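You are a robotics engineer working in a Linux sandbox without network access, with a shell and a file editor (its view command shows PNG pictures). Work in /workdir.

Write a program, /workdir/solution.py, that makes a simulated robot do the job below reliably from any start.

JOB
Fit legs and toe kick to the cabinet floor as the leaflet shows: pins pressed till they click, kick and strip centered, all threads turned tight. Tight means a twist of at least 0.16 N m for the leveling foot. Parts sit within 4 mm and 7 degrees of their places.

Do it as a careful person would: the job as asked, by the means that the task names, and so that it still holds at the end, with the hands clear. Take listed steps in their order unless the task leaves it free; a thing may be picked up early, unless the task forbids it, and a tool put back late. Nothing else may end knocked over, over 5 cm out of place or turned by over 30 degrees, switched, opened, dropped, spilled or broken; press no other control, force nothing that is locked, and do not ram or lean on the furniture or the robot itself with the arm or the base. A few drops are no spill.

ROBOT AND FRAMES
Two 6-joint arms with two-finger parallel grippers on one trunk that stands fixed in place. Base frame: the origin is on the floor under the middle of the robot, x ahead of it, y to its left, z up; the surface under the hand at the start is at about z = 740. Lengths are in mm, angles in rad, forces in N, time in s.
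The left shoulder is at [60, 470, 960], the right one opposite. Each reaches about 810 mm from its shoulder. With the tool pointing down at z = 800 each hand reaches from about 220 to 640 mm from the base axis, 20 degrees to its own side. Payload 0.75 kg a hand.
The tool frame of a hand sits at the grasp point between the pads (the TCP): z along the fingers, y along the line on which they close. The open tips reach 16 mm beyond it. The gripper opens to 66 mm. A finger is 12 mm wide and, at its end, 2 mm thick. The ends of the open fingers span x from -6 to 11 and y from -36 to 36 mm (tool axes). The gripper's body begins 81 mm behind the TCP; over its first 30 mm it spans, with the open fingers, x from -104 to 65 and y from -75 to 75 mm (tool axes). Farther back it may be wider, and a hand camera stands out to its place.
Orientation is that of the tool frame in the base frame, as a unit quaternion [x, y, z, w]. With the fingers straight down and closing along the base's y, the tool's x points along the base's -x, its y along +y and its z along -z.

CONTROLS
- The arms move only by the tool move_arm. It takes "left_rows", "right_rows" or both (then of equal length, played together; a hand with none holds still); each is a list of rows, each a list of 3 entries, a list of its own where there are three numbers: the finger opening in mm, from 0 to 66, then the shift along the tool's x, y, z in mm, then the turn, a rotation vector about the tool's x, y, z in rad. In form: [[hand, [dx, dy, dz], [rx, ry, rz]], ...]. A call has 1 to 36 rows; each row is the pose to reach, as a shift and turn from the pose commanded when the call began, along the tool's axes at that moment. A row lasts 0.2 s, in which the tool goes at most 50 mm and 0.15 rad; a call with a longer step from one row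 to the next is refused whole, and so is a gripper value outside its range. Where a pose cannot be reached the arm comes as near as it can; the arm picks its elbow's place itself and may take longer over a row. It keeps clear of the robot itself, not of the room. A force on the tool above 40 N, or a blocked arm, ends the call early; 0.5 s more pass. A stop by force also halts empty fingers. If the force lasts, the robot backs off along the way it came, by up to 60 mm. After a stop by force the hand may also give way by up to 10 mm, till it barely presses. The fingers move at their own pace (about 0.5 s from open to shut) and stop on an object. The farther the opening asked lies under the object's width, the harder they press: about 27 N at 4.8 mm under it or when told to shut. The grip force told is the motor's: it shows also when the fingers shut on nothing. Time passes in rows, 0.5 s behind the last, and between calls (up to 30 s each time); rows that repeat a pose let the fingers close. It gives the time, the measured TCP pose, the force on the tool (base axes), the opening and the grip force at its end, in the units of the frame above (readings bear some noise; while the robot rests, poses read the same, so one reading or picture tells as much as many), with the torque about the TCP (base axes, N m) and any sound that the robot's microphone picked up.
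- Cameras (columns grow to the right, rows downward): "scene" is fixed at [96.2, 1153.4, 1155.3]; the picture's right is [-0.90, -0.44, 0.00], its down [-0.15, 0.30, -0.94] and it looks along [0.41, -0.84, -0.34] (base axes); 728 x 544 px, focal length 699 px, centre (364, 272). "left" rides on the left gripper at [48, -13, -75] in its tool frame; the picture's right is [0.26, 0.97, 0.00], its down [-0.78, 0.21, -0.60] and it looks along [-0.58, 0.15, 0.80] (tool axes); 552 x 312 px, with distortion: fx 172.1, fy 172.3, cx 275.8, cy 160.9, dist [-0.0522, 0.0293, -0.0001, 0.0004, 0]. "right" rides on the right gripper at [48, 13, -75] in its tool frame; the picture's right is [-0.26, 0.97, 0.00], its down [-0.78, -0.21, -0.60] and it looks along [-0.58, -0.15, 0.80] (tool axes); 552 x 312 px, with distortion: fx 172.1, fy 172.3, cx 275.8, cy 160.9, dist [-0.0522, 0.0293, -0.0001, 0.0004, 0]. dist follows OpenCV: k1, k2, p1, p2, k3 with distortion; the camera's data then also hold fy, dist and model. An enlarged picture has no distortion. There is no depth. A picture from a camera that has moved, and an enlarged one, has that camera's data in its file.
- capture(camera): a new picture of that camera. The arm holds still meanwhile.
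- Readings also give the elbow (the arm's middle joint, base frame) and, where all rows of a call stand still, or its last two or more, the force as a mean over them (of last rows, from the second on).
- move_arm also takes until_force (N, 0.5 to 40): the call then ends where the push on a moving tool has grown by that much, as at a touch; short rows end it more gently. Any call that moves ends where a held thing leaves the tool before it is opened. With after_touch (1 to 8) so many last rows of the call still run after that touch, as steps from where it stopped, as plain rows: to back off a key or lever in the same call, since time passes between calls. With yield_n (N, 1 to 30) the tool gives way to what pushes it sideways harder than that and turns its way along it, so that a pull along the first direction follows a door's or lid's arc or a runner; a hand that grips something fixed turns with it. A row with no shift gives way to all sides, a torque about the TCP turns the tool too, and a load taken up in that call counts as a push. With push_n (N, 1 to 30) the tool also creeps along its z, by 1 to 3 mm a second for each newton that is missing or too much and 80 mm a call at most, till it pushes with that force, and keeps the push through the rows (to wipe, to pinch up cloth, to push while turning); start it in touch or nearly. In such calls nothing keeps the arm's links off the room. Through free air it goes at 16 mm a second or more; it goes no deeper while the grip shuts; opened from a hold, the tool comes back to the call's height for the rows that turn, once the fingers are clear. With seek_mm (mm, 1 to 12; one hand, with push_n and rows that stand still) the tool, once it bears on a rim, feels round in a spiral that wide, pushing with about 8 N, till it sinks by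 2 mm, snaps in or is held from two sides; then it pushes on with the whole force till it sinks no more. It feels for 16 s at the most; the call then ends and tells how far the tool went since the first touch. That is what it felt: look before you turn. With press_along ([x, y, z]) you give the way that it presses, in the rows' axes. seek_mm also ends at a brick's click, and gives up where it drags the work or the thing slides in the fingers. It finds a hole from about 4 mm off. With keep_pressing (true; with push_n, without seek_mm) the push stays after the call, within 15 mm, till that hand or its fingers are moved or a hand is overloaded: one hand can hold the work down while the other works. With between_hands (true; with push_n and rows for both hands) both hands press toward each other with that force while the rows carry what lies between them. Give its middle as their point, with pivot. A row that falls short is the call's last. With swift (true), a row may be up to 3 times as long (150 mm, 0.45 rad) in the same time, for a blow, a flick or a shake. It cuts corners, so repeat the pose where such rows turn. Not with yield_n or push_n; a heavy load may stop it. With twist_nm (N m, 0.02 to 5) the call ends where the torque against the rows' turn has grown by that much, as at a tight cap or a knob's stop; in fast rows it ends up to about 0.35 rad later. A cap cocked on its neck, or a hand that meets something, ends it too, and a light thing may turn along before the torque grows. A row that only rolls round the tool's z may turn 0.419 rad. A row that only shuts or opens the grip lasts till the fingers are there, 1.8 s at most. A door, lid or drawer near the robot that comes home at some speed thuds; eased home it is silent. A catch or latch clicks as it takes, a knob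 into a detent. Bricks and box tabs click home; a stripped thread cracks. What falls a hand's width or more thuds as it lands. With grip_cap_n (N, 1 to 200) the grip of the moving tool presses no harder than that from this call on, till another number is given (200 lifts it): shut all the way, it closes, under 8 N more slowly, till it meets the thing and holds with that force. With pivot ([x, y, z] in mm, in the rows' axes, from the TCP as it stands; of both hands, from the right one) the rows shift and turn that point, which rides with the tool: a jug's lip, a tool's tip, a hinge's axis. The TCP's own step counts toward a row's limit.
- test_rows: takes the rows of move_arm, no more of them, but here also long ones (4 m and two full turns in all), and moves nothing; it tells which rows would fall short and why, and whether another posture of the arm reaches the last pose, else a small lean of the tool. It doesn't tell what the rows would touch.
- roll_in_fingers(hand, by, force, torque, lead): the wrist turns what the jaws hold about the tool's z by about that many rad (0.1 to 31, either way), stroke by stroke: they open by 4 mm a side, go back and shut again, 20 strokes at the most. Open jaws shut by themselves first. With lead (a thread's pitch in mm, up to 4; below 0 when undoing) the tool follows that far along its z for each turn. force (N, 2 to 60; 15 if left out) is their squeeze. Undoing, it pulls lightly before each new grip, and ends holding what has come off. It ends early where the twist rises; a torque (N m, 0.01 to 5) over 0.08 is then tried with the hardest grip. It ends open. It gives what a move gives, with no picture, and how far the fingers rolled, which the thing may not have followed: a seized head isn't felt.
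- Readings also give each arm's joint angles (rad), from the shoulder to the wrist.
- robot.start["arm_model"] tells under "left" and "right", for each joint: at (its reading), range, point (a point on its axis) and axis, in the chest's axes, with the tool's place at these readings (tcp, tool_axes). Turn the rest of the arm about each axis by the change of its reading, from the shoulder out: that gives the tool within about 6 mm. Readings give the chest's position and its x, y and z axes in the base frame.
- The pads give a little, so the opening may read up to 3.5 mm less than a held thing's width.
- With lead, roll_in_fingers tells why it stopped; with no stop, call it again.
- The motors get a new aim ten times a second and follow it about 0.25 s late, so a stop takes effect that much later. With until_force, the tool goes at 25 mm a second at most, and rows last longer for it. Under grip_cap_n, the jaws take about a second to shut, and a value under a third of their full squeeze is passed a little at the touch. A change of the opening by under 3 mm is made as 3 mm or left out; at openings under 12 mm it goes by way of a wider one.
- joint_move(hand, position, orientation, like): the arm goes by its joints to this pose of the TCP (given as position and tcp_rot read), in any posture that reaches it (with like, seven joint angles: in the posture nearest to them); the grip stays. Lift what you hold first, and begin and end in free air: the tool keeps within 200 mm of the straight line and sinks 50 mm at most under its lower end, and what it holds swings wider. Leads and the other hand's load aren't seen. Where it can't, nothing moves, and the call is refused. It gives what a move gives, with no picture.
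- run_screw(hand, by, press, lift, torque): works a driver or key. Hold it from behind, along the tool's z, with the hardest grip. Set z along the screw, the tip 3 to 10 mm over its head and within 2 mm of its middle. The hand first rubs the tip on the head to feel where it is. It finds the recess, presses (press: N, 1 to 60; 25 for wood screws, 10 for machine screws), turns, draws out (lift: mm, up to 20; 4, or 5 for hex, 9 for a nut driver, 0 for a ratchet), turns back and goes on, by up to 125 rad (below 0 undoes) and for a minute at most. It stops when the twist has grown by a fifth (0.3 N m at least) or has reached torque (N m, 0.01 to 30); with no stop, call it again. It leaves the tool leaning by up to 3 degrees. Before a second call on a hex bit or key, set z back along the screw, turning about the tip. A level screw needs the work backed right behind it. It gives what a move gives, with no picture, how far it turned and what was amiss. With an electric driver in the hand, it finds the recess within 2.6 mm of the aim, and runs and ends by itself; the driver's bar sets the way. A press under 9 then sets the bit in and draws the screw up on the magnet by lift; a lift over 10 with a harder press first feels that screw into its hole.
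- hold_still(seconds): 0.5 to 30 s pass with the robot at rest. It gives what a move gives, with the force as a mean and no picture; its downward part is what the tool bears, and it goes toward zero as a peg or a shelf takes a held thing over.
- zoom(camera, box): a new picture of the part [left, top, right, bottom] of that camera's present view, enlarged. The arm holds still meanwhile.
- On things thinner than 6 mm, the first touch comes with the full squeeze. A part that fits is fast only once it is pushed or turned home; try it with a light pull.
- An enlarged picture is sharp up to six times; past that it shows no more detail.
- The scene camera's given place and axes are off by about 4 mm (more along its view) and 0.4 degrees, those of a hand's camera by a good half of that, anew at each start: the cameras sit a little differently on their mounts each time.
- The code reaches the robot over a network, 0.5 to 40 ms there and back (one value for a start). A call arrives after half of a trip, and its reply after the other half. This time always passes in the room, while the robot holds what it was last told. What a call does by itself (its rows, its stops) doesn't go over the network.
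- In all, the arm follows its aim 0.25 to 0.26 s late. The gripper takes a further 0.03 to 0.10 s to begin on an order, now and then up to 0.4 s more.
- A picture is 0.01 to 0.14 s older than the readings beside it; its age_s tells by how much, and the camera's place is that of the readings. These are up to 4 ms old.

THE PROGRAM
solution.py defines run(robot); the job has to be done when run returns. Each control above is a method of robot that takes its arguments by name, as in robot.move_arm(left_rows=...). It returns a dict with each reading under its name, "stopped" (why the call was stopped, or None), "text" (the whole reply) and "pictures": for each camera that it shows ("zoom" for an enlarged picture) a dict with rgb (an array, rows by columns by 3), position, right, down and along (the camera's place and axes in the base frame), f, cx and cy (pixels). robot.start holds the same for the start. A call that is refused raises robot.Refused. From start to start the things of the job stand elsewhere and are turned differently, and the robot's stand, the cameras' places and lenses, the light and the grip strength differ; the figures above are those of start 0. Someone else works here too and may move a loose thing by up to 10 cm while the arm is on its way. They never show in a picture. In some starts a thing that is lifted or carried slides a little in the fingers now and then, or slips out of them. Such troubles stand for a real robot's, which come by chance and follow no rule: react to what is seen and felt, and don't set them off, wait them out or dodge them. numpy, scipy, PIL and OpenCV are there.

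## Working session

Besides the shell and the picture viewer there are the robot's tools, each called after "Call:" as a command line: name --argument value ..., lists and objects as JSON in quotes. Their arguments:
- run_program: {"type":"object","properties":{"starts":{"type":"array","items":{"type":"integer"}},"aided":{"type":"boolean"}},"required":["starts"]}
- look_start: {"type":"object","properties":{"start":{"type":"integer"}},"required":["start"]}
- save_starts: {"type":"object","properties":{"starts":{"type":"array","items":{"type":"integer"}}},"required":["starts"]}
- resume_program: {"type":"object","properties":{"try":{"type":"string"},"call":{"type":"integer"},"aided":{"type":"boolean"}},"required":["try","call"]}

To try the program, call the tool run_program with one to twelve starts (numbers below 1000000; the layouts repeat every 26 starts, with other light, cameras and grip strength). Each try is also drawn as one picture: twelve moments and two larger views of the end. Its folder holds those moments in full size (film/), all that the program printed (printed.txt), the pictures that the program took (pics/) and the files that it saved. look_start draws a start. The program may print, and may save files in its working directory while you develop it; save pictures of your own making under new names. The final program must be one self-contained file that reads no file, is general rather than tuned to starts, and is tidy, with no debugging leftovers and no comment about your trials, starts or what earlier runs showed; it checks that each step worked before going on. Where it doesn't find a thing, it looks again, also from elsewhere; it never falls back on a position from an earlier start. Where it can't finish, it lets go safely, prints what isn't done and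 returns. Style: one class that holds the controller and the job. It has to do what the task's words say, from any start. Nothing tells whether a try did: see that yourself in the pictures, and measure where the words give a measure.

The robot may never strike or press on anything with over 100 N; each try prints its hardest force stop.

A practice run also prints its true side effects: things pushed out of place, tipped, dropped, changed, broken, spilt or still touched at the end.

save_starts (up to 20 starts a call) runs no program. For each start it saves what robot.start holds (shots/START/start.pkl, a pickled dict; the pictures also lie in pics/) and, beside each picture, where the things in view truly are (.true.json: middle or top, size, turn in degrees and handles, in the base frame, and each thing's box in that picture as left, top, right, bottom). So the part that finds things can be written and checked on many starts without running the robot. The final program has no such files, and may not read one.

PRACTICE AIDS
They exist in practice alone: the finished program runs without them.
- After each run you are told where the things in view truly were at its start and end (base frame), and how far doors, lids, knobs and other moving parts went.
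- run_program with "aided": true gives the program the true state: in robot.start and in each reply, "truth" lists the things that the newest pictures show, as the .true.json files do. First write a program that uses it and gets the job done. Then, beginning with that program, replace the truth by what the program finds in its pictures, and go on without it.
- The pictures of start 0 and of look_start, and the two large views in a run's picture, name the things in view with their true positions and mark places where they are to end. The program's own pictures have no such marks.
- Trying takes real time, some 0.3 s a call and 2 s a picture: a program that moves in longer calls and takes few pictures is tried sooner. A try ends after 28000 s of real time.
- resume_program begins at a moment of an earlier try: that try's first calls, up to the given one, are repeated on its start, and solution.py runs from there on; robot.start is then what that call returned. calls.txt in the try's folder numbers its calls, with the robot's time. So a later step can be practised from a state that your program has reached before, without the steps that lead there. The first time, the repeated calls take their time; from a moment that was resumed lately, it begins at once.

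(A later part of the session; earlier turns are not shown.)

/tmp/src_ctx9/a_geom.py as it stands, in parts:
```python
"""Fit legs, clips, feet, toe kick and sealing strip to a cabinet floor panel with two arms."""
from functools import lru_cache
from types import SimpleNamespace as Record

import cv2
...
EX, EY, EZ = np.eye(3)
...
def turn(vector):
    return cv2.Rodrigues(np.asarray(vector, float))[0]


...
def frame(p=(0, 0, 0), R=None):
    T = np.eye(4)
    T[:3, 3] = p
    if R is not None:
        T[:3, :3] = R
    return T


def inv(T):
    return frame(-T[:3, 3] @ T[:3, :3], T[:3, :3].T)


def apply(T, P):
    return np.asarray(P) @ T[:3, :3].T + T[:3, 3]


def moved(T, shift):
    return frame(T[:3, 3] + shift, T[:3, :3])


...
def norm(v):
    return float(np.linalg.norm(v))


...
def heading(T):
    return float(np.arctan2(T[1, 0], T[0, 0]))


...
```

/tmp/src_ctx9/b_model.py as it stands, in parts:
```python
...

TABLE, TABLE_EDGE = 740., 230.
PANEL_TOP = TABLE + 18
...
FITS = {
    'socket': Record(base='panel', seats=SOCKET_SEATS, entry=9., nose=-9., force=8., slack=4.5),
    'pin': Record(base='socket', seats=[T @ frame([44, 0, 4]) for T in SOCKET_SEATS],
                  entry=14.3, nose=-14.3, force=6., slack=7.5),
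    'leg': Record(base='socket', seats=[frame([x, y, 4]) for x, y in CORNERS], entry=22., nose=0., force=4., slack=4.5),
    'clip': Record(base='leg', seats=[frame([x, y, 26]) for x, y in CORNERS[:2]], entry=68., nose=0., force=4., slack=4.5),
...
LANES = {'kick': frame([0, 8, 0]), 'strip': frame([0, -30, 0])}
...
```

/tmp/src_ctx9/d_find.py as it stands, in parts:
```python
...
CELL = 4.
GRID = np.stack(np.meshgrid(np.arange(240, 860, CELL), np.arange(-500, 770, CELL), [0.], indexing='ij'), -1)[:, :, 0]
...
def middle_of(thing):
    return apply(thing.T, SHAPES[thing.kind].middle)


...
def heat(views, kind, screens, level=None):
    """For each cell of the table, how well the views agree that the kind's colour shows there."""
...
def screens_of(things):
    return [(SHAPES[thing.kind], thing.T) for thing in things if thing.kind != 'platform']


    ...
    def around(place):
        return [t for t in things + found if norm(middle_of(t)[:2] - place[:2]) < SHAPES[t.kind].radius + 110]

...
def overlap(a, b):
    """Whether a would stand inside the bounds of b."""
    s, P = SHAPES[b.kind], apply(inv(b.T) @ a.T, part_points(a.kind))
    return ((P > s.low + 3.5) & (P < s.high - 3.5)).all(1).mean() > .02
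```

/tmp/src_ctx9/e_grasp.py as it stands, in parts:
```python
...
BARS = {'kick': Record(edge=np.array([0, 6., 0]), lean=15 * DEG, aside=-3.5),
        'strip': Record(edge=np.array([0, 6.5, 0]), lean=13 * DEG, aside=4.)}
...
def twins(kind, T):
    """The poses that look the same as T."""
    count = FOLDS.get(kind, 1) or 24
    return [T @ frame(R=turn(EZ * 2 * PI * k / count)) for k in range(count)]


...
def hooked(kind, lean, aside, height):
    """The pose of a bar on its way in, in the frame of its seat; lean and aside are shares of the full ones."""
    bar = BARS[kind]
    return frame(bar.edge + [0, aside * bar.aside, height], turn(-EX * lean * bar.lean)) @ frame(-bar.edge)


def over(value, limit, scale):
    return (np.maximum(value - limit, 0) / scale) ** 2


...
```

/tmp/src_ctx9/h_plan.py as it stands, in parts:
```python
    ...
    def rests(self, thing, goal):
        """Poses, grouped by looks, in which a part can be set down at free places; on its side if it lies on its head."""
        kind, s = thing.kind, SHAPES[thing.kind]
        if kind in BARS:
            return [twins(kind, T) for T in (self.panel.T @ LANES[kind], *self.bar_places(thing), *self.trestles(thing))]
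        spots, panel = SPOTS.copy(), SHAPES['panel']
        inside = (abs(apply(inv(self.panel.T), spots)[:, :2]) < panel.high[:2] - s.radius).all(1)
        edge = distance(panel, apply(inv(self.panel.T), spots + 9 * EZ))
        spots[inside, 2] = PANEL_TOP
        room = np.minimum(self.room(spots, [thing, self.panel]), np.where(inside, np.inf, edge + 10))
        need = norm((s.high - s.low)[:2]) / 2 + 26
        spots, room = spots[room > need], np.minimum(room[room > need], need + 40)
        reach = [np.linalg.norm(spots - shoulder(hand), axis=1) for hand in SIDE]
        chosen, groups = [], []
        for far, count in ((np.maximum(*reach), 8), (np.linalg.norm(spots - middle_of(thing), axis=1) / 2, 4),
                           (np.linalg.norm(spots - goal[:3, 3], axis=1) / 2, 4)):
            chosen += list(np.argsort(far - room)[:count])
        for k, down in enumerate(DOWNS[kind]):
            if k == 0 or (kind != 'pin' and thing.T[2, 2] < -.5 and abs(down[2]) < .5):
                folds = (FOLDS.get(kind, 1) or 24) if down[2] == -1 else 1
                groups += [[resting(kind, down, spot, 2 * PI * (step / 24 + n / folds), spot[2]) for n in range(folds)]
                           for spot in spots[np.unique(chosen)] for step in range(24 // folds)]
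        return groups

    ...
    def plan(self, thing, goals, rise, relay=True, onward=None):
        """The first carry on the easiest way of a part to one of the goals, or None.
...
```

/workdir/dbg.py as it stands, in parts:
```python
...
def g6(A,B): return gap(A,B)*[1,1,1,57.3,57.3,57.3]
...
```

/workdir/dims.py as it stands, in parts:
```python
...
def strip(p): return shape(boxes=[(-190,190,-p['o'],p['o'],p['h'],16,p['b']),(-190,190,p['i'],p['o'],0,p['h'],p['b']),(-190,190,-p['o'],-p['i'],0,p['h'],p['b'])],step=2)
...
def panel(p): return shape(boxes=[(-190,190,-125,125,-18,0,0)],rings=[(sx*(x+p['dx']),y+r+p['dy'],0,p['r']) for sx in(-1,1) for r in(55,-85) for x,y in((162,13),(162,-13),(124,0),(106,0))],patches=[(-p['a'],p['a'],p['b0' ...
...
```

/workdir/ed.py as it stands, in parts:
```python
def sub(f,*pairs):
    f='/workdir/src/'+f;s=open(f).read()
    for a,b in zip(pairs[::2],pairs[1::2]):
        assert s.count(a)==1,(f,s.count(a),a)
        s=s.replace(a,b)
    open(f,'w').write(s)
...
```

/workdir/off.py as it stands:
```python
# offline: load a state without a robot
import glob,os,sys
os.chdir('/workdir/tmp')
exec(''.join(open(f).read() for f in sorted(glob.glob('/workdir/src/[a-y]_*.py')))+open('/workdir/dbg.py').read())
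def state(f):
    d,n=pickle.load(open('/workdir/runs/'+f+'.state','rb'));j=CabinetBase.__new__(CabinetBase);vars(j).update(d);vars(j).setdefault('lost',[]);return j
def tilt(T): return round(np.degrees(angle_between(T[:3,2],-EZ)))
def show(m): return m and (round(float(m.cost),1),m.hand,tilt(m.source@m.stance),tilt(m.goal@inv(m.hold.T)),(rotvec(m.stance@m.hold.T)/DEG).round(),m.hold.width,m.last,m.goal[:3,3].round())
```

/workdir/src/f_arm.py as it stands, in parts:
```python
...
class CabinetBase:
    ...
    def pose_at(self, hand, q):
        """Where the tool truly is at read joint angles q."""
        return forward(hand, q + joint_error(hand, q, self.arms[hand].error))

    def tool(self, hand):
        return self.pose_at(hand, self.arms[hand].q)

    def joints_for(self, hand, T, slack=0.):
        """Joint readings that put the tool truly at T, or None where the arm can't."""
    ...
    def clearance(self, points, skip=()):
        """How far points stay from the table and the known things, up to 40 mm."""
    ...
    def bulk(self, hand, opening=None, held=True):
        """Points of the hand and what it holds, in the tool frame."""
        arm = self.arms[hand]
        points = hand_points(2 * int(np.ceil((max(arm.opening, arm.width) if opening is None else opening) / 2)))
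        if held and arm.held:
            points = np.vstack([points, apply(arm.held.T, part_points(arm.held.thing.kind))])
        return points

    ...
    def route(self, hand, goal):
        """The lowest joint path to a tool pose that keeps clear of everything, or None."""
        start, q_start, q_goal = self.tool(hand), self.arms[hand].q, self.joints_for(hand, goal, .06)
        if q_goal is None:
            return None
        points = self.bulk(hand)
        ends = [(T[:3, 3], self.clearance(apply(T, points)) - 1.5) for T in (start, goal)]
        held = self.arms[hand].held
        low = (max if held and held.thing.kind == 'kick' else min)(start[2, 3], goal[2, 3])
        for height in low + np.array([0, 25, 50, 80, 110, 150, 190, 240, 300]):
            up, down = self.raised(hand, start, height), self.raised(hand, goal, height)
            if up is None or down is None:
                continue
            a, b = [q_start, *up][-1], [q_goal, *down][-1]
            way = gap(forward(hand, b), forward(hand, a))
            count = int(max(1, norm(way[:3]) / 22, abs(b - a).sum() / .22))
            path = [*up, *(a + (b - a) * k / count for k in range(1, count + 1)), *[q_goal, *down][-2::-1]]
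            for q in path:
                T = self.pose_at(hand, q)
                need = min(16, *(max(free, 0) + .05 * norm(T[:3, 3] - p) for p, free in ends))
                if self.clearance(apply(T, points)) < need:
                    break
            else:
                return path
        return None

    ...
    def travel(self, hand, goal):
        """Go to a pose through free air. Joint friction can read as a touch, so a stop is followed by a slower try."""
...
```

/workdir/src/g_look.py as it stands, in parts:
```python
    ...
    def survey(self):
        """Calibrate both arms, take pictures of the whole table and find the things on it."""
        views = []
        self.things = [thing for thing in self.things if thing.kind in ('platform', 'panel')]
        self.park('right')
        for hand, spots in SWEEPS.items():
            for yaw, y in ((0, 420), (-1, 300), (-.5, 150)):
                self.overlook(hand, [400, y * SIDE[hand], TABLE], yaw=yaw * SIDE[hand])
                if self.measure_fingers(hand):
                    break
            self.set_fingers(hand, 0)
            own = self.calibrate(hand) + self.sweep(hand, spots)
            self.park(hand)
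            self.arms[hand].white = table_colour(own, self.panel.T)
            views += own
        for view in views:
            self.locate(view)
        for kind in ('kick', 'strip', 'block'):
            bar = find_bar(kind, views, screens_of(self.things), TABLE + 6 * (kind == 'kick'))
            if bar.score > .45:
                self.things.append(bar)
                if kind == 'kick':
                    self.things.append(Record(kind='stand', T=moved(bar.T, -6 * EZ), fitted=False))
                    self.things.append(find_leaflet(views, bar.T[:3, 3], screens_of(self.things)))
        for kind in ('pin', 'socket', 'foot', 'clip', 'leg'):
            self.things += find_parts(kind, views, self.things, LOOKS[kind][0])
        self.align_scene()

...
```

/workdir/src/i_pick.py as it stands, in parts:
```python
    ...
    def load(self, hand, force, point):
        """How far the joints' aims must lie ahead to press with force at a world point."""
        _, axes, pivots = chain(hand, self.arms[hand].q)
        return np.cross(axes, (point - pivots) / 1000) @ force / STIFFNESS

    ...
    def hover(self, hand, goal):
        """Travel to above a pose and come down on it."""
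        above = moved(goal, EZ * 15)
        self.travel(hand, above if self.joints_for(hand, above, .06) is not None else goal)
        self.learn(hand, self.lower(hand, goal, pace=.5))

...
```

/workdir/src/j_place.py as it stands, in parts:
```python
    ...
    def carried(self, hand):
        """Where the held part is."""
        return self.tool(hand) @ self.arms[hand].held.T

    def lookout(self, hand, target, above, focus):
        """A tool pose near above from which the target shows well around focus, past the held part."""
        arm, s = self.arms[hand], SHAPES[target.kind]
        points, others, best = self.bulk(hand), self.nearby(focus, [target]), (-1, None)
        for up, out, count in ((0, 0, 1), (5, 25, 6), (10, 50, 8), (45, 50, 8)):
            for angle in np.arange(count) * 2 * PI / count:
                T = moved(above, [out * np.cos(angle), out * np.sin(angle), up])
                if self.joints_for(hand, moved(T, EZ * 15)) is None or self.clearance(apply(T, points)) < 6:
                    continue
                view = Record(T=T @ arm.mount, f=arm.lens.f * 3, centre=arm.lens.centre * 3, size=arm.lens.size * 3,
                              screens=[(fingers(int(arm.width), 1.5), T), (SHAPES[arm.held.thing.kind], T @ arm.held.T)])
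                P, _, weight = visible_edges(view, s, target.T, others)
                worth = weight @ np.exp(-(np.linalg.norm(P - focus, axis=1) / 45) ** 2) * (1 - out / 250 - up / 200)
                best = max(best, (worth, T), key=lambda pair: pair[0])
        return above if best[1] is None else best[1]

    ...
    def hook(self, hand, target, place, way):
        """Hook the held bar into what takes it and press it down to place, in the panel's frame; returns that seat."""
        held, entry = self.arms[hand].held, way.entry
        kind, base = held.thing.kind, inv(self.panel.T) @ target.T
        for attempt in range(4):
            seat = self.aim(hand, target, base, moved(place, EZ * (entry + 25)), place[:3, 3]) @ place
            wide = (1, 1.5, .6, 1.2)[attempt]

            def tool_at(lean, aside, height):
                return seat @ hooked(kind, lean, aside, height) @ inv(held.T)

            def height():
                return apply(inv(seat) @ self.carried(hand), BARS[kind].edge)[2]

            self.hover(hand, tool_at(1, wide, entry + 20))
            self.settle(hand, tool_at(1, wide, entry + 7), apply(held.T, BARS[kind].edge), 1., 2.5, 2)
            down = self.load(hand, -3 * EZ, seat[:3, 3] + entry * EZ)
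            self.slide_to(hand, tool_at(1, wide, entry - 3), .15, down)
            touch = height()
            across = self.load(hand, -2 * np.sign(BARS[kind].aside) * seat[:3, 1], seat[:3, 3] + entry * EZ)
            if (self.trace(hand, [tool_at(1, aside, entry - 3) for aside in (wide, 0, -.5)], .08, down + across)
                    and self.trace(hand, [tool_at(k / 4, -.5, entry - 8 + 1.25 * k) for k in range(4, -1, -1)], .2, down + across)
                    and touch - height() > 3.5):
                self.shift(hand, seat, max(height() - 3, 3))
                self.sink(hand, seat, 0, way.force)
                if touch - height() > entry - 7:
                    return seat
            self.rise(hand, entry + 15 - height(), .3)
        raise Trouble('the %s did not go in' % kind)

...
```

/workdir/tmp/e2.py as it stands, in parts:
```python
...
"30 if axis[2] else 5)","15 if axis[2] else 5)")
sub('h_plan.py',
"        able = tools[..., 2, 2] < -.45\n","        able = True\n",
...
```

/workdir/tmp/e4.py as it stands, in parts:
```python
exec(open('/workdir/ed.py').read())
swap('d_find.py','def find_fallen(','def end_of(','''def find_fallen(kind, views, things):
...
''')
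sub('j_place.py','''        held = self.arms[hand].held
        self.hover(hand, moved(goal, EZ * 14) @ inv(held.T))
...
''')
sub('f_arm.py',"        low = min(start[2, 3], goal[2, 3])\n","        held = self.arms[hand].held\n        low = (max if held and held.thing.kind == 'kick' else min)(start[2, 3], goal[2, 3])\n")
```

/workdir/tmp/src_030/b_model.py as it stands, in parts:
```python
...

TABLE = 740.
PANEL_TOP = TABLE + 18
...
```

```bash
cd /workdir; cat > t22.py <<'EOF'
exec(open('/workdir/off.py').read())
def moves(run):
    out={};f=open('/workdir/runs/'+run+'/moves.pkl','rb')
    while True:
        try: m=pickle.load(f);out[m[0]]=m
        except EOFError: return out
if __name__=='__main__':
  j=state('039_start22/foot3');M=moves('039_start22')
  kick=[t for t in j.things if t.kind=='kick'][0];strip=[t for t in j.things if t.kind=='strip'][0];strip.T=j.panel.T@LANES['strip']
  H=hooked('kick',1,1,24.8);S=j.panel.T@FITS['kick'].seats[0];goals=twins('kick',S@H);on=S@inv(S@H)
  for n,src in ((792,None),(809,(474,400)),(828,(474,400)),(849,(575,350))):
    if src: kick.T=frame([*src,740],turn(EZ*heading(kick.T)))
    m=j.plan(kick,goals,35,False,on);arm=j.arms['left'];arm.opening=0;arm.width=11.4
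    arm.held=Record(thing=kick,hold=m.hold,T=m.hold.T@inv(goals[m.way])@goals[0])
    arm.q=M[max(k for k in M if k<=n)][3]
    now=inv(S)@j.carried('left');print(n,g6(now,frame()),'free',j.clearance(apply(j.tool('left'),j.bulk('left'))))
    for name,goal in (('hook',moved(S@hooked('kick',1,1,44.8),EZ*15)@inv(arm.held.T)),('look',moved(j.lookout('left',j.panel,moved(S,EZ*49.8)@inv(arm.held.T),S[:3,3]),EZ*15))):
      r=j.route('left',goal)
      print('  ',name,g6(inv(S)@goal@arm.held.T,frame()),'free',round(j.clearance(apply(goal,j.bulk('left'))),1),'route',r and [round(j.clearance(apply(j.pose_at('left',q),j.bulk('left')))) for q in r],[round(j.clearance(apply(moved(goal,EZ*z),j.bulk('left'))),1) for z in (10,20,30,40,60)])
    arm.held=None
EOF
python3 t22.py
```

```text
792 [ -0.9 -49.4  94.2   0.5  -0.2   0.2] free 4.8019321641185115
   hook [  0.   -3.3  61.4 -15.   -0.   -0. ] free 8.5 route None [np.float64(5.5), np.float64(2.8), np.float64(4.1), np.float64(14.1), np.float64(31.5)]
   look [ -1.2 -50.  109.8   0.   -0.    0. ] free 21.0 route [20, 21] [np.float64(31.0), 40.0, 40.0, 40.0, 40.0]
809 [-234.1    9.9  -21.6   -1.3   -0.2  -91.3] free 10.020904152926636
   hook [  0.   -3.3  61.4 -15.   -0.   -0. ] free 8.5 route None [np.float64(5.5), np.float64(2.8), np.float64(4.1), np.float64(14.1), np.float64(31.5)]
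   look [ -1.2 -50.  109.8   0.    0.   -0. ] free 21.0 route [27, 37, 40, 40, 40, 40, 40, 40, 40, 36, 33, 38, 38, 40, 40, 40, 40, 34, 38, 40, 40, 21] [np.float64(31.0), 40.0, 40.0, 40.0, 40.0]
828 [-44.  -49.6  90.3   0.2   0.4   0.4] free 0.21210830213397003
   hook [  0.   -3.3  61.4 -15.   -0.   -0. ] free 8.5 route None [np.float64(5.5), np.float64(2.8), np.float64(4.1), np.float64(14.1), np.float64(31.5)]
   look [ -1.2 -50.  109.8   0.    0.   -0. ] free 21.0 route [20, 21] [np.float64(31.0), 40.0, 40.0, 40.0, 40.0]
849 [ -2.1 -50.2  91.6  -0.    0.6  -0.1] free 1.1515599281310642
   hook [  0.   -3.3  61.4 -15.   -0.   -0. ] free 8.5 route None [np.float64(5.5), np.float64(2.8), np.float64(4.1), np.float64(14.1), np.float64(31.5)]
   look [ -1.2 -50.  109.8   0.    0.   -0. ] free 21.0 route [19, 21] [np.float64(31.0), 40.0, 40.0, 40.0, 40.0]
```

```bash
cd /workdir; cat > /tmp/e1.py <<'EOF'
exec(open('/workdir/ed.py').read())
sub('f_arm.py',"        for height in low + np.array([0, 25, 50, 80, 110, 150, 190, 240, 300]):\n","        for share, height in product((1, .4), low + np.array([0, 25, 50, 80, 110, 150, 190, 240, 300])):\n",
 "need = min(16, *(max","need = share * min(16, *(max")
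sub('a_geom.py',"from functools import lru_cache\n","from functools import lru_cache\nfrom itertools import product\n")
sub('j_place.py',"""        for up, out, count in ((0, 0, 1), (5, 25, 6), (10, 50, 8), (45, 50, 8)):
""","""        need = 12 if arm.held.thing.kind in BARS else 6
        for up, out, count in ((0, 0, 1), (5, 25, 6), (10, 50, 8), (45, 50, 8), (60, 50, 8)):
""","""                if self.joints_for(hand, moved(T, EZ * 15)) is None or self.clearance(apply(T, points)) < 6:
                    continue
""","""                if self.joints_for(hand, moved(T, EZ * 15)) is None or any(
                        self.clearance(apply(T, points) + EZ * z) < need for z in (0, 15, 30, 45)):
                    continue
""","""            self.hover(hand, tool_at(1, wide, entry + 20))
""","""            if kind == 'kick':
                self.travel(hand, moved(tool_at(1, wide, entry + 30), 12 * seat[:3, 1]))
            self.hover(hand, tool_at(1, wide, entry + 20))
""")
EOF
python3 /tmp/e1.py; sed -i 's/(("hook"/XX/; s/for name,goal in ((/for name,goal in (("out",moved(S@hooked("kick",1,1,54.8),12*S[:3,1])@inv(arm.held.T)),(/' t22.py; python3 t22.py | cut -c1-200 | sed 's/np.float64//g'; sed -n '/STEP leg 0/,$p' runs/039_start14/log.txt | cut -c1-190
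```

```text
792 [ -0.9 -49.4  94.2   0.5  -0.2   0.2] free 4.8019321641185115
   out [  0.    8.7  56.4 -15.   -0.   -0. ] free 17.2 route [6, 7, 8, 9, 9, 9, 10, 15, 15, 17] [(14.6), (14.6), (14.6), (14.6), (29.1)]
   hook [  0.   -3.3  61.4 -15.   -0.   -0. ] free 8.5 route [6, 7, 7, 8, 8, 8, 8, 3, 9] [(5.5), (2.8), (4.1), (14.1), (31.5)]
   look [ 1.2 50.  74.8  0.  -0.   0. ] free 40.0 route [7, 7, 19, 38, 40, 40] [40.0, 40.0, 40.0, 40.0, 40.0]
809 [-234.1    9.9  -21.6   -1.3   -0.2  -91.3] free 10.020904152926636
   out [  0.    8.7  56.4 -15.   -0.   -0. ] free 17.2 route [27, 37, 40, 40, 40, 40, 40, 40, 40, 40, 40, 40, 40, 40, 40, 40, 40, 40, 40, 40, 40, 40, 26, 9, 8, 17] [(14.6), (14.6),
   hook [  0.   -3.3  61.4 -15.   -0.   -0. ] free 8.5 route None [(5.5), (2.8), (4.1), (14.1), (31.5)]
   look [-36.2 -34.5 124.8   0.    0.   -0. ] free 36.0 route [29, 37, 40, 40, 40, 40, 34, 30, 26, 29, 29, 29, 30, 32, 34, 35, 28, 32, 36] [40.0, 40.0, 40.0, 40.0, 40.0]
828 [-44.  -49.6  90.3   0.2   0.4   0.4] free 0.21210830213397003
   out [  0.    8.7  56.4 -15.   -0.   -0. ] free 17.2 route [2, 3, 3, 5, 5, 5, 5, 4, 8, 17] [(14.6), (14.6), (14.6), (14.6), (29.1)]
   hook [  0.   -3.3  61.4 -15.   -0.   -0. ] free 8.5 route [2, 3, 4, 6, 6, 6, 6, 5, 4, 3, 9] [(5.5), (2.8), (4.1), (14.1), (31.5)]
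   look [-36.2 -34.5 124.8   0.    0.   -0. ] free 36.0 route [17, 35, 36] [40.0, 40.0, 40.0, 40.0, 40.0]
849 [ -2.1 -50.2  91.6  -0.    0.6  -0.1] free 1.1515599281310642
   out [  0.    8.7  56.4 -15.   -0.   -0. ] free 17.2 route [2, 2, 3, 4, 4, 5, 5, 6, 8, 17] [(14.6), (14.6), (14.6), (14.6), (29.1)]
   hook [  0.   -3.3  61.4 -15.   -0.   -0. ] free 8.5 route [2, 3, 4, 4, 5, 5, 6, 6, 3, 9] [(5.5), (2.8), (4.1), (14.1), (31.5)]
   look [-36.2 -34.5 124.8   0.    0.   -0. ] free 36.0 route [17, 34, 36] [40.0, 40.0, 40.0, 40.0, 40.0]
[2444 #389] STEP leg 0
[2445 #389] PICK leg [ 394. -323.  791.] right cost 3.24 last False tilt 10 10 swing [-0.  0. -0.] w 28.0 to [350.  50. 758.]
[2461 #393]   fit leg 0.55 169 [-2.4 -0.6 -3.  -0.2  0.5  1.1] sd [2 3 4 2 2 4]
[2464 #394] settle [ 1.3  0.1 -0. ] trim [ 3.  1. -2. -5. -0.  8.]
[2473 #397]   fit leg 0.67 181 [-1.1  1.1 -1.2 -1.  -0.  -0.1] sd [2 2 2 2 2 3]
[2478 #398] TEXT move_arm stopped in row 5 (right hand): the held thing left the tool; the commanded pose is now the measured one
[2478 #398] TROUBLE RuntimeError('the right hand was stopped on its way') travel:1107 < hover:1561 < put_down:1824 < bring:2060 < insert:2101
[2478 #398] RECOVER [('left', 26.4, False), ('right', 0.0, True)]
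[2489 #403] STATE sweep0403
[2497 #403] rediscover leg [ 296.7 -299.3  754. ]
[2498 #403] MAKE ROOM leg
[2498 #403] TROUBLE RuntimeError('no hand can bring a leg to its place') make_room:2074
[2498 #403] RECOVER [('left', 26.4, False), ('right', 0.0, False)]
[2499 #403] MAKE ROOM leg
[2499 #403] TROUBLE RuntimeError('no hand can bring a leg to its place') make_room:2074
[2499 #403] RECOVER [('left', 26.4, False), ('right', 0.0, False)]
[2501 #403] MAKE ROOM leg
[2501 #403] TROUBLE RuntimeError('no hand can bring a leg to its place') make_room:2074
[2501 #403] RECOVER [('left', 26.4, False), ('right', 0.0, False)]
[2502 #403] MAKE ROOM leg
[2502 #403] TROUBLE RuntimeError('no hand can bring a leg to its place') make_room:2074
[2502 #403] RECOVER [('left', 26.4, False), ('right', 0.0, False)]
[2503 #403] MAKE ROOM leg
[2503 #403] TROUBLE RuntimeError('no hand can bring a leg to its place') make_room:2074
[2503 #403] RECOVER [('left', 26.4, False), ('right', 0.0, False)]
[2505 #403] MAKE ROOM leg
[2505 #403] TROUBLE RuntimeError('no hand can bring a leg to its place') make_room:2074
[2505 #403] RECOVER [('left', 26.4, False), ('right', 0.0, False)]
[2506 #403] MAKE ROOM leg
[2506 #403] TROUBLE RuntimeError('no hand can bring a leg to its place') make_room:2074
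[2506 #403] RECOVER [('left', 26.4, False), ('right', 0.0, False)]
[2506 #403] RECOVER [('left', 26.4, False), ('right', 0.0, False)]
```

```bash
cd /workdir; cat t16.py; sed -n 1,140p src/d_find.py
```

```text
exec(open('/workdir/off.py').read())
import time
def chain_(j,t,goals,rise):
    out=[];T0=t.T
    for k in range(5):
        m=j.plan(t,goals,rise,False)
        if not m or m.cost>(11 if t.kind=='pin' else 3): m=j.plan(t,goals,rise)
        if not m: out.append(None);break
        out.append('%.0f%s:%d/%d'%(m.cost,m.hand[0],tilt(m.source@m.stance),tilt(m.goal@inv(m.hold.T))))
        if m.last: break
        t.T=m.goal
    else: out.append('LOOP')
    t.T=T0;return out
if __name__=='__main__':
  j=state('035_start15/leg0');t0=time.time()
  for kind in ('foot','clip','socket','leg','pin'):
    t=Record(kind=kind,T=None,fitted=False);j.things.append(t)
    for down in DOWNS[kind][1:]:
        res=[]
        for p,lv in (((400,430),TABLE),((570,250),TABLE),((370,180),PANEL_TOP),((370,110),PANEL_TOP)):
            for yaw in (0,2.2):
                t.T=resting(kind,down,np.array(p),yaw,lv)
                if any(overlap(t,o) for o in j.things if o is not t and o.kind!='panel'): continue
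                r=chain_(j,t,twins(kind,j.panel.T@FITS[kind].seats[1]),FITS[kind].entry+30);res.append(' '.join(map(str,r)))
        print(kind,down,round(time.time()-t0),' | '.join(res),flush=True)
    j.things.pop()

# ---------------------------------------------------------------- finding things

# For each kind: how many there are, the height of its telling face, and the least and most of its
# brightness, warmth (red over blue, logarithmic) and redness (red over green), against the table top.
LOOKS = {
    'kick': (1, 826, (.1, .9), (-1., -.2), (-.6, -.07)), 'strip': (1, 756, (.15, .85), (.3, .8), (.22, .42)),
    'block': (1, 760, (.75, 2.), (.28, .8), (.06, .3)), 'pin': (4, 748, (.2, 2.), (.8, 4.), (.38, 2.)),
    'socket': (4, 760, (0., .55), (-.35, .3), (-.15, .15)), 'foot': (4, 764, (0., .6), (-.35, .3), (-.15, .15)),
    'leg': (4, 830, (.3, 2.5), (-.4, .2), (-.2, .12)), 'clip': (2, 764, (.2, 2.5), (-.5, .15), (-.2, .12)),
}
# The directions of a part that can point down when it rests on the table; the usual ones first.
DOWNS = {
    'socket': [(0, 0, -1), (0, 0, 1), (0, 1, .116), (0, -1, .116), (-1, 0, .116)],
    'pin': [(1, 0, 0), (0, 0, 1), (1, 0, -.36)], 'leg': [(0, 0, -1), (1, 0, 0)],
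    'foot': [(0, 0, -1), (0, 0, 1), (1, 0, -.393)],
    'clip': [(0, 0, -1), (1, 0, 0), (-1, 0, 0), (0, -1, 0), (0, 1, 0), (0, -.108, 1)],
    'kick': [(0, 0, -1), (0, 1, 0)], 'strip': [(0, 0, -1), (0, 1, 0), (0, -1, 0), (0, 0, 1)], 'block': [(0, 0, -1)],
}
USUAL = {'pin': 2}
FOLDS = {'pin': 0, 'foot': 0, 'leg': 4, 'kick': 2, 'strip': 2, 'block': 2}
CELL = 4.
GRID = np.stack(np.meshgrid(np.arange(240, 860, CELL), np.arange(-500, 770, CELL), [0.], indexing='ij'), -1)[:, :, 0]
SPOTS = np.array([[x, y, TABLE] for x in range(275, 640, 25) for y in range(-300, 620, 25)], float)


def resting(kind, down, place, yaw, level=TABLE):
    """The pose of a part that rests on a level with its middle over place."""
    down = unit(down)
    R = turn(EZ * yaw) @ (turn(EX * PI) if down[2] > .999 else aligning(down, -EZ))
    s = SHAPES[kind]
    return frame([*(place[:2] - (R @ s.middle)[:2]), level - (np.vstack(s.corners) @ R[2]).min()], R)


def yaws(kind, down, step):
    folds = FOLDS.get(kind, 1) if abs(unit(down)[2]) > .999 else 1
    return np.arange(0, 2 * PI / folds - 1e-6, step * DEG) if folds else [0.]


def middle_of(thing):
    return apply(thing.T, SHAPES[thing.kind].middle)


def table_colour(views, panel):
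    places = GRID[2:110:4, 10:-10:4].reshape(-1, 3) + EZ * TABLE
    places = places[distance(SHAPES['panel'], apply(inv(panel), places)) > 10]
    pixels = [(view, project(view, places)[0]) for view in views]
    return np.median(np.vstack([sample(smoothed(view), uv[None])[0][in_picture(view, uv)] for view, uv in pixels]), 0)


def tint(view, kind):
    """Which pixels have the colour of a kind."""
    r, g, b = np.moveaxis((smoothed(view) + 2) / view.white, 2, 0)
    marks = (r + g + b) / 3, np.log(r / b), np.log(r / g)
    return np.prod([(m > low) & (m < high) for m, (low, high) in zip(marks, LOOKS[kind][2:])], 0).astype(np.float32)


def covered(view, screens):
    """Which pixels the posed shapes take up."""
    mask = np.zeros(view.size[::-1], np.uint8)
    for s, T in screens:
        for corners in s.corners:
            P = apply(T, corners)
            P = np.vstack([P + t * (np.roll(P, k, 0) - P) for k in (1, 2, 4) for t in (0, .25, .5, .75)])
            uv, depth = project(view, P)
            if (depth > 8).sum() > 2:
                cv2.fillConvexPoly(mask, cv2.convexHull(np.rint(uv[depth > 8]).astype(np.int32)), 1)
    return cv2.dilate(mask, np.ones((7, 7))) > 0


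def heat(views, kind, screens, level=None):
    """For each cell of the table, how well the views agree that the kind's colour shows there."""
    places = GRID + EZ * (level or LOOKS[kind][1])
    screens = [(s, T) for s, T in screens if apply(T, np.vstack(s.corners))[:, 2].max() > places[0, 0, 2] - 25]
    votes, weights = np.zeros((2, *GRID.shape[:2]))
    for view in views:
        free = ~covered(view, view.screens + screens)
        marks = tint(view, kind) * free
        if kind in ('leg', 'clip'):
            marks = np.minimum(cv2.GaussianBlur(ridges(view)[0] * marks, (0, 0), view.f / 60) / 34, 1)
        uv, depth = project(view, places)
        weight = in_picture(view, uv) * (sample(free.astype(np.float32), uv) > .5) * (300 / np.maximum(depth, 200)) ** 3
        votes += weight * sample(marks, uv)
        weights += weight
    return (votes / (weights + .15)).astype(np.float32)


def slide(mm=6., degrees=8.):
    """Covariance of a thing that rests on a level surface."""
    return spread([mm, mm, 1.], [.6, .6, degrees])


def agree(kind, T, views, screens=(), blur=4.):
    """Fit a resting thing in each view that shows it, and join the results."""
    s, fits = SHAPES[kind], []
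    for view in views:
        uv, depth = project(view, apply(T, np.vstack(s.corners)))
        if (in_picture(view, uv) & (depth < 520)).any() or s.radius > 90:
            fits.append(fit(s, T, spread([6, 6, 2], [1, 1, 8]), [view], screens, blur))
    fits = [f for f in fits if f.seen > 10]
    H, g = np.linalg.inv(slide(20, 20)), np.zeros(6)
    for f in fits:
        if f.score > .45:
            weight = f.info @ np.linalg.inv(np.eye(6) + spread(1.5, .3) @ f.info)
            H, g = H + weight, g + weight @ gap(f.T, T)
    seen = sum(f.seen for f in fits)
    return Record(kind=kind, T=nudged(T, np.linalg.solve(H, g) * [1, 1, 0, 0, 0, 1]), fitted=False, seen=seen,
                  score=sum(f.score * f.seen for f in fits) / (seen + 8))


def best_votes(kind, poses, views, shifts, grid, screens=()):
    """Pairs of share and pose: for each posed shape the shift that the views speak for most, best first."""
    shares, weights = np.zeros((len(poses), len(shifts))), np.full((len(poses), 1), 8.)
    for view in views:
        for k, T in enumerate(poses):
            share, weight = vote(view, SHAPES[kind], T, shifts, grid, screens)
            shares[k] += share * weight
            weights[k] += weight
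    found = [(share.max(), moved(T, shifts[share.argmax()])) for T, share in zip(poses, shares / weights)]
    return sorted(found, key=lambda pair: -pair[0])


def square(half_x, half_y, step):
    return np.array([[x, y, 0] for x in np.arange(-half_x, half_x + .1, step) for y in np.arange(-half_y, half_y + .1, step)])


def guesses(kind, place, views, screens, downs, step, level):
    """The views that show a place best, and the likely rests of a part there as (share, pose, down)."""
    probes = np.vstack([[*place[:2], level + z] + square(20, 20, 20) for z in (0, SHAPES[kind].high[2])])

    def worth(view):
        uv, depth = project(view, probes)
        return (in_picture(view, uv, 6) & unscreened(view, probes, screens)).mean() ** 2 * min(view.f / depth.mean(), 1.3)

    best = [view for view in sorted(views, key=worth)[:-3:-1] if worth(view) > .05]
    step *= .7 if kind == 'pin' else 1
    found = []
    for down in (downs or DOWNS[kind][:USUAL.get(kind, 1)]) if best else ():
        poses = [resting(kind, down, place, yaw, level) for yaw in yaws(kind, down, 20 if kind == 'pin' else 3.4 * step)]
        found += [(*pair, down) for pair in best_votes(kind, poses, best, square(7 * step, 7 * step, step), step, screens)[:3]]
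```

```bash
cd /workdir; sed -n '/STEP pin 0/,$p' runs/039_start8/log.txt | cut -c1-170 | head -50; grep THINGS runs/039_start8/log.txt; ls runs/039_start8/*.views
```

```text
[ 885 #170] STEP pin 0
[ 887 #170] PICK pin [290. 610. 748.] left cost 9.79 last True tilt 40 50 swing [-0. -0. -0.] w 16.0 to [393. 257. 762.]
[ 918 #174]   fit pin 0.05 98 [-0.5 -1.   0.5 -0.  -0.  -1.4] sd [1 2 9 6 7 8]
[ 934 #178] STATE sweep0178
[ 958 #186] STATE sweep0186
[1048 #214] STATE sweep0214
[1124 #237] STATE sweep0237
[1126 #237] TROUBLE RuntimeError('a pin was not found') rediscover:1337 < loose:1307 < bring:2046 < insert:2101
[1126 #237] RECOVER [('left', 0.0, False), ('right', 0.0, False)]
[1149 #242] STATE sweep0242
[1176 #250] STATE sweep0250
[1265 #278] STATE sweep0278
[1340 #301] STATE sweep0301
[1342 #301] TROUBLE RuntimeError('a pin was not found') rediscover:1337 < loose:1307 < bring:2046 < insert:2101
[1342 #301] RECOVER [('left', 0.0, False), ('right', 0.0, False)]
[1363 #306] STATE sweep0306
[1385 #314] STATE sweep0314
[1462 #342] STATE sweep0342
[1534 #365] STATE sweep0365
[1536 #365] TROUBLE RuntimeError('a pin was not found') rediscover:1337 < loose:1307 < bring:2046 < insert:2101
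[1536 #365] RECOVER [('left', 0.0, False), ('right', 0.0, False)]
[1560 #370] STATE sweep0370
[1586 #378] STATE sweep0378
[1681 #406] STATE sweep0406
[1758 #429] STATE sweep0429
[1760 #429] TROUBLE RuntimeError('a pin was not found') rediscover:1337 < loose:1307 < bring:2046 < insert:2101
[1760 #429] RECOVER [('left', 0.0, False), ('right', 0.0, False)]
[1783 #434] STATE sweep0434
[1807 #442] STATE sweep0442
[1899 #470] STATE sweep0470
[1980 #493] STATE sweep0493
[1982 #493] TROUBLE RuntimeError('a pin was not found') rediscover:1337 < loose:1307 < bring:2046 < insert:2101
[1982 #493] RECOVER [('left', 0.0, False), ('right', 0.0, False)]
[2004 #498] STATE sweep0498
[2029 #506] STATE sweep0506
[2117 #534] STATE sweep0534
[2184 #557] STATE sweep0557
[2186 #557] TROUBLE RuntimeError('a pin was not found') rediscover:1337 < loose:1307 < bring:2046 < insert:2101
[2186 #557] RECOVER [('left', 0.0, False), ('right', 0.0, False)]
[2204 #562] STATE sweep0562
[2226 #570] STATE sweep0570
[2298 #598] STATE sweep0598
[2357 #621] STATE sweep0621
[2360 #621] TROUBLE RuntimeError('a pin was not found') rediscover:1337 < loose:1307 < bring:2046 < insert:2101
[2360 #621] RECOVER [('left', 0.0, False), ('right', 0.0, False)]
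[2375 #626] STATE sweep0626
[2394 #634] STATE sweep0634
[2462 #662] STATE sweep0662
[2530 #685] STATE sweep0685
[2533 #685] TROUBLE RuntimeError('a pin was not found') rediscover:1337 < loose:1307 < bring:2046 < insert:2101
[ 495 #78] THINGS kick:0.79 leaflet:0.81 strip:0.90 block:0.89 pin:0.82 pin:0.76 pin:0.75 pin:0.73 socket:0.75 socket:0.74 socket:0.73 socket:0.73 foot:0.86 foot:0.86 foot:0.81 foot:0.80 clip:0.74 clip:0.73 leg:0.70 leg:0.70 leg:0.69 leg:0.53 MB 281
runs/039_start8/sweep0178.views
runs/039_start8/sweep0186.views
runs/039_start8/sweep0214.views
runs/039_start8/sweep0237.views
runs/039_start8/sweep0242.views
runs/039_start8/sweep0250.views
runs/039_start8/sweep0278.views
runs/039_start8/sweep0301.views
runs/039_start8/sweep0306.views
runs/039_start8/sweep0314.views
runs/039_start8/sweep0342.views
runs/039_start8/sweep0365.views
runs/039_start8/sweep0370.views
runs/039_start8/sweep0378.views
runs/039_start8/sweep0406.views
runs/039_start8/sweep0429.views
runs/039_start8/sweep0434.views
runs/039_start8/sweep0442.views
runs/039_start8/sweep0470.views
runs/039_start8/sweep0493.views
runs/039_start8/sweep0498.views
runs/039_start8/sweep0506.views
runs/039_start8/sweep0534.views
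runs/039_start8/sweep0557.views
runs/039_start8/sweep0562.views
runs/039_start8/sweep0570.views
runs/039_start8/sweep0598.views
runs/039_start8/sweep0621.views
runs/039_start8/sweep0626.views
runs/039_start8/sweep0634.views
runs/039_start8/sweep0662.views
runs/039_start8/sweep0685.views
```

```bash
cd /workdir; sed -n 140,261p src/d_find.py; cat > /tmp/v.py <<'EOF'
exec(open('/workdir/off.py').read())
V=pickle.load(open('/workdir/runs/039_start8/sweep0178.views','rb'))+pickle.load(open('/workdir/runs/039_start8/sweep0186.views','rb'))
for k,v in enumerate(V): cv2.imwrite('/workdir/tmp/v%d.png'%k,np.asarray(v['rgb'],np.uint8)[...,::-1])
print(len(V))
EOF
python3 /tmp/v.py; python3 mont.py tmp/m.png 3 0.7 tmp/v[0-5].png
```

```text
        found += [(*pair, down) for pair in best_votes(kind, poses, best, square(7 * step, 7 * step, step), step, screens)[:3]]
    return best, sorted(found, key=lambda guess: -guess[0])


def find_near(kind, place, views, screens=(), downs=None, level=TABLE):
    """The best fit of a part of that kind around a place."""
    best, likely = guesses(kind, place, views, screens, downs, 3., level)
    found = [Record(score=0.)]
    for _, T, down in likely[:6]:
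        T = fit(SHAPES[kind], T, slide(), best[:1], screens, best[0].f / 85).T
        T = resting(kind, down, apply(T, SHAPES[kind].middle), yaw_of(T, kind, down), level)
        found.append(agree(kind, T, views, screens))
    return max(found, key=lambda thing: thing.score)


def yaw_of(T, kind, down):
    return rotvec(T[:3, :3] @ resting(kind, down, EZ, 0)[:3, :3].T)[2]


def bar_guesses(kind, views, screens, level, downs):
    """Likely poses of one of the long things on a level, one for each side that it may lie on."""
    s = SHAPES[kind]
    _, width, height = abs(resting(kind, downs[0], EZ, 0)[:3, :3]) @ (s.high - s.low)
    warm = heat(views, kind, [pair for pair in screens if level < PANEL_TOP or pair[0] is not SHAPES['panel']], level + height)
    offsets, best = square(200, 200, CELL).reshape(101, 101, 3), (0, None)
    for yaw in np.arange(0, PI, 2 * DEG):
        x, y, _ = np.moveaxis(abs(offsets @ turn(EZ * yaw)), 2, 0)
        inside = (x < s.high[0]) * np.clip(width / 2 + 2 - y, 0, 4)
        around = (x < s.high[0] + 20) * (y < width / 2 + 22) * (inside == 0)
        match = cv2.filter2D(warm, -1, inside / inside.sum() - .7 * around / around.sum(), borderType=cv2.BORDER_CONSTANT)
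        best = max(best, (match.max(), (GRID.reshape(-1, 3)[match.argmax()], yaw)), key=lambda pair: pair[0])
    for down in downs if best[0] > .15 else ():
        place, yaw = best[1]
        poses = [resting(kind, down, place, yaw + extra * DEG, level) for extra in np.arange(-3, 3.1, 1)]
        yield best_votes(kind, poses, views, square(6, 15, 3) @ turn(EZ * yaw).T, 3, screens)[0][1]


def find_bar(kind, views, screens, level=TABLE):
    """The best fit of one of the long things that stands upright on a level."""
    for T in bar_guesses(kind, views, screens, level, [-EZ]):
        return agree(kind, agree(kind, T, views, screens, 6).T, views, screens)
    return Record(score=0.)


def find_fallen(kind, views, things):
    """The best fit of a bar that may lie on any side, and somewhat aslant."""
    s, screens, found = SHAPES[kind], screens_of(things), []
    for level in (TABLE, PANEL_TOP):
        for downs in [DOWNS[kind]] if kind == 'strip' else [[down] for down in DOWNS[kind]]:
            for T in bar_guesses(kind, views, screens, level, downs):
                flat = kind == 'kick' and T[2, 2] < .5
                prior = spread([6, 6, 4], [12 if flat else 1.5, 1.5, 3], upright(T, 0)[:3, :3], T[:3, :3] @ s.middle)
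                found.append(Record(kind=kind, **vars(fit(s, T, prior, views, screens, 8))))
    found = [bar for bar in found if bar.seen > 100 and not any(overlap(bar, t) for t in things if t.kind == 'panel')]
    return max(found, key=lambda bar: bar.seen * (bar.score - .6) + 100 * bar.score, default=Record(score=0.))


def end_of(view, kind, T, end):
    """How far from the middle of a posed bar the colour of its top ends on one side; None where it doesn't show."""
    x = np.arange(172, 245, .25)
    lines = np.array([np.c_[end * x, 0 * x + y, 0 * x + SHAPES[kind].high[2]] for y in (-2, 0, 2)])
    uv = project(view, apply(T, lines))[0]
    colour = np.log(sample(smoothed(view), uv).mean(0) + 8)
    jump = np.linalg.norm(colour[10:] - colour[:-10], axis=1) * in_picture(view, uv).all(0)[10:]
    first = np.argmax(jump > .25)
    if jump[first] > .25 and unscreened(view, apply(T, lines[1, :first + 20])).all():
        inner, outer = (np.exp(colour[np.clip(first + k, 0, len(x) - 1)]) for k in (-2, 18))
        share = np.clip((outer - np.exp(colour[first:first + 18])) @ (outer - inner) / norm(outer - inner) ** 2, 0, 1)
        return x[first] + .25 * (share.sum() - .5)
    return None


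def find_leaflet(views, kick, screens):
    poses = [frame([max(kick[0], 650) + 75, kick[1], TABLE], turn(EZ * yaw * DEG) @ LEAFLET_LEAN) for yaw in range(-12, 13, 3)]
    T = best_votes('leaflet', poses, views, square(95, 150, 5), 6, screens)[0][1]
    return agree('leaflet', T, views, screens, 8)


def screens_of(things):
    return [(SHAPES[thing.kind], thing.T) for thing in things if thing.kind != 'platform']


def find_parts(kind, views, things, wanted, downs=None, panel=None):
    """Up to wanted further parts of a kind, away from the known things: on the table, or else on the panel."""
    level, things = PANEL_TOP if panel else TABLE, [thing for thing in things if thing is not panel]
    height = level + 14 if downs else LOOKS[kind][1]
    warm = cv2.GaussianBlur(heat(views, kind, screens_of(things), height), (0, 0), 1 if kind == 'pin' else 2.5)

    def outside(thing, z):
        return distance(SHAPES[thing.kind], apply(inv(thing.T), GRID.reshape(-1, 3) + EZ * z)).reshape(warm.shape)

    for thing in things:
        warm *= outside(thing, level + 12) > (2 if kind == 'pin' else 8)
    if panel:
        warm *= outside(panel, level - 5) < 0
    seeds, found = [], []
    while warm.max() > .1 and len(seeds) < 40:
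        seeds.append(GRID.reshape(-1, 3)[warm.argmax()])
        warm *= np.linalg.norm(GRID - seeds[-1], axis=2) > (20 if kind == 'pin' else 32)

    def around(place):
        return [t for t in things + found if norm(middle_of(t)[:2] - place[:2]) < SHAPES[t.kind].radius + 110]

    ranked = [guess for seed in seeds for guess in guesses(kind, seed, views, screens_of(around(seed)), downs, 5., level)[1][:1]]
    for _, T, _ in sorted(ranked, key=lambda guess: -guess[0])[:3 * wanted + 3]:
        place = apply(T, SHAPES[kind].middle)
        if sum(part.score > .55 for part in found) < wanted and all(norm(middle_of(part) - place) > 18 for part in found):
            part = find_near(kind, place, views, screens_of(around(place)), downs, level)
            if part.score > .4 and middle_of(part)[0] > TABLE_EDGE + 8 and not any(overlap(part, other) for other in around(place)):
                found.append(part)
    return sorted(found, key=lambda part: -part.score)[:wanted]


def credible(kind, found):
    """Whether a close look found a part. A standing leg mirrors what is around it and shows only some of its edges."""
    return found.score > (.36 if kind == 'leg' and found.T[2, 2] > .9 else .47)


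def overlap(a, b):
    """Whether a would stand inside the bounds of b."""
    s, P = SHAPES[b.kind], apply(inv(b.T) @ a.T, part_points(a.kind))
    return ((P > s.low + 3.5) & (P < s.high - 3.5)).all(1).mean() > .02
6
```

View /workdir/tmp/m.png

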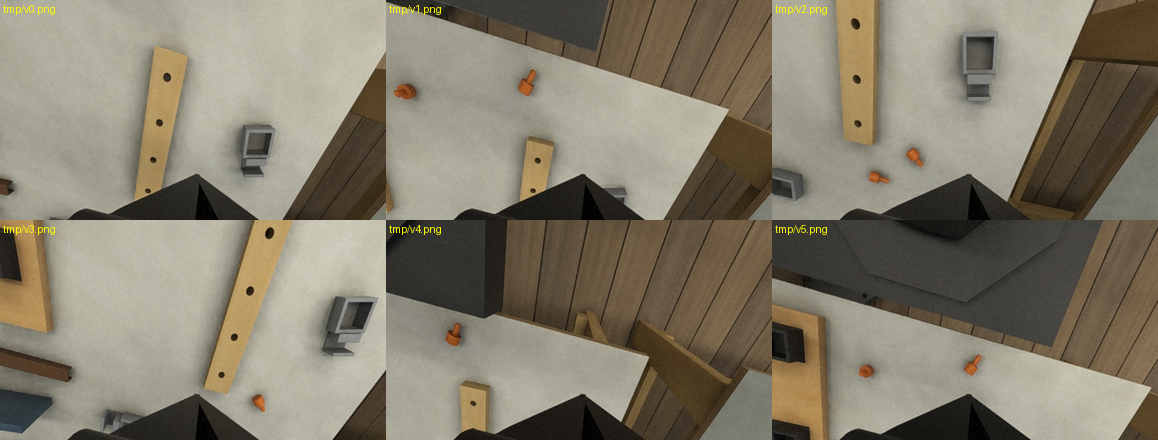

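```bash
cd /workdir; grep -n "TABLE_EDGE\|GRID" src/*.py | cut -c1-140; cat > /tmp/e1.py <<'EOF'
exec(open('/workdir/ed.py').read())
sub('b_model.py',"TABLE, TABLE_EDGE = 740., 230.","TABLE = 740.")
sub('d_find.py',"np.arange(240, 860, CELL)","np.arange(176, 860, CELL)",
"GRID[2:110:4, 10:-10:4]","GRID[18:126:4, 10:-10:4]",
"""(-.5, .15), (-.2, .12)),
}""","""(-.5, .15), (-.2, .12)),
    'table': (1, TABLE, (.55, 1.6), (-.15, .15), (-.1, .1)),
}""",
"""def slide(mm""",'''def table_top(views):
    """Which cells lie on the table, whose near edge is found by its colour."""
    white = cv2.blur(heat(views, 'table', []), (21, 1))
    return (np.cumsum(white > .4, axis=0) > 2) | (GRID[..., 0] > 238)


def slide(mm''',
"""level + height)
    offsets""","""level + height)
    warm *= table_top(views)
    offsets""",
"""    warm = cv2.GaussianBlur(heat(views, kind, screens_of(things), height), (0, 0), 1 if kind == 'pin' else 2.5)
""","""    top = table_top(views)
    warm = cv2.GaussianBlur(heat(views, kind, screens_of(things), height) * top, (0, 0), 1 if kind == 'pin' else 2.5)
""",
"""            if part.score > .4 and middle_of(part)[0] > TABLE_EDGE + 8 and not any(overlap(part, other) for other in around(place)):
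""","""            if (part.score > .4 and top.flat[np.linalg.norm(GRID - middle_of(part), axis=2).argmin()]
                    and not any(overlap(part, other) for other in around(place))):
""")
sub('h_plan.py',"(kind != 'pin' and thing.T[2, 2] < -.5 and abs(down[2]) < .5)","(kind != 'pin' and thing.T[2, 2] < .5 and abs(down[2]) < .5)",
"on its side if it lies on its head.","on its side too if it has fallen over.")
EOF
python3 /tmp/e1.py; cat > t23.py <<'EOF'
exec(open('/workdir/t16.py').read().split("if __name__")[0])
def views(run,*names):
    return [Record(**{**d,'rgb':np.asarray(d['rgb'],np.float32),'token':object()}) for n in names for d in pickle.load(open('/workdir/runs/%s/%s.views'%(run,n),'rb'))]
EOF
cat t19.py | head -12; grep -n "def make_view" -A12 src/c_vis.py; grep -n "def smoothed" -B2 -A8 src/c_vis.py
```

```text
src/b_model.py:4:TABLE, TABLE_EDGE = 740., 230.
src/d_find.py:23:GRID = np.stack(np.meshgrid(np.arange(240, 860, CELL), np.arange(-500, 770, CELL), [0.], indexing='ij'), -1)[:, :, 0]
src/d_find.py:45:    places = GRID[2:110:4, 10:-10:4].reshape(-1, 3) + EZ * TABLE
src/d_find.py:73:    places = GRID + EZ * (level or LOOKS[kind][1])
src/d_find.py:75:    votes, weights = np.zeros((2, *GRID.shape[:2]))
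src/d_find.py:170:        best = max(best, (match.max(), (GRID.reshape(-1, 3)[match.argmax()], yaw)), key=lambda pair: pair[0])
src/d_find.py:229:        return distance(SHAPES[thing.kind], apply(inv(thing.T), GRID.reshape(-1, 3) + EZ * z)).reshape(warm.shape)
src/d_find.py:237:        seeds.append(GRID.reshape(-1, 3)[warm.argmax()])
src/d_find.py:238:        warm *= np.linalg.norm(GRID - seeds[-1], axis=2) > (20 if kind == 'pin' else 32)
src/d_find.py:248:            if part.score > .4 and middle_of(part)[0] > TABLE_EDGE + 8 and not any(overlap(part, other) for other in aroun
exec(open('/workdir/off.py').read())
def views_of(f):
    V=[Record(**d,token=object()) for d in pickle.load(open('/workdir/runs/'+f+'.views','rb'))]
    for v in V: v.rgb=np.asarray(v.rgb,np.uint8)
    return V
CASES=[(f[14:-6],'kick' if 'start3/sweep0117' in f else 'strip') for f in sorted(glob.glob('/workdir/runs/037*/*.views')) if 'sweep0094' not in f]
if __name__=='__main__':
    rows=[np.hstack([cv2.resize(v.rgb,None,fx=.7,fy=.7) for v in (views_of(f)*2)[:4]]) for f,k in CASES]
    cv2.imwrite('m.jpg',np.vstack(rows)[...,::-1]);print(CASES)
22:def make_view(picture):
23-    """A picture to work with. Its pose T and its screens, (shape, pose) pairs in the way, are set by the caller."""
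24-    lens = lens_of(picture)
25-    return Record(rgb=np.asarray(picture['rgb'], np.uint8), given=lens.T, T=lens.T, f=lens.f, centre=lens.centre - .5,
26-                  size=lens.size, screens=[], token=object())
27-
28-
29-def recent(count):
30-    """Keep what a function gave for the views that it was last asked about."""
31-    def wrap(function):
32-        kept = {}
33-
34-        def cached(view, *args):
42-
43-
44:def smoothed(view):
45-    return cv2.GaussianBlur(view.rgb.astype(np.float32), (0, 0), .7)
46-
47-
48-@recent(4)
49-def gradients(view):
50-    """The picture's slopes along its columns and rows, and their size in its grain."""
51-    image = smoothed(view)
52-    gx, gy = (cv2.Sobel(image, -1, *d, scale=1 / 8) for d in ((1, 0), (0, 1)))
```

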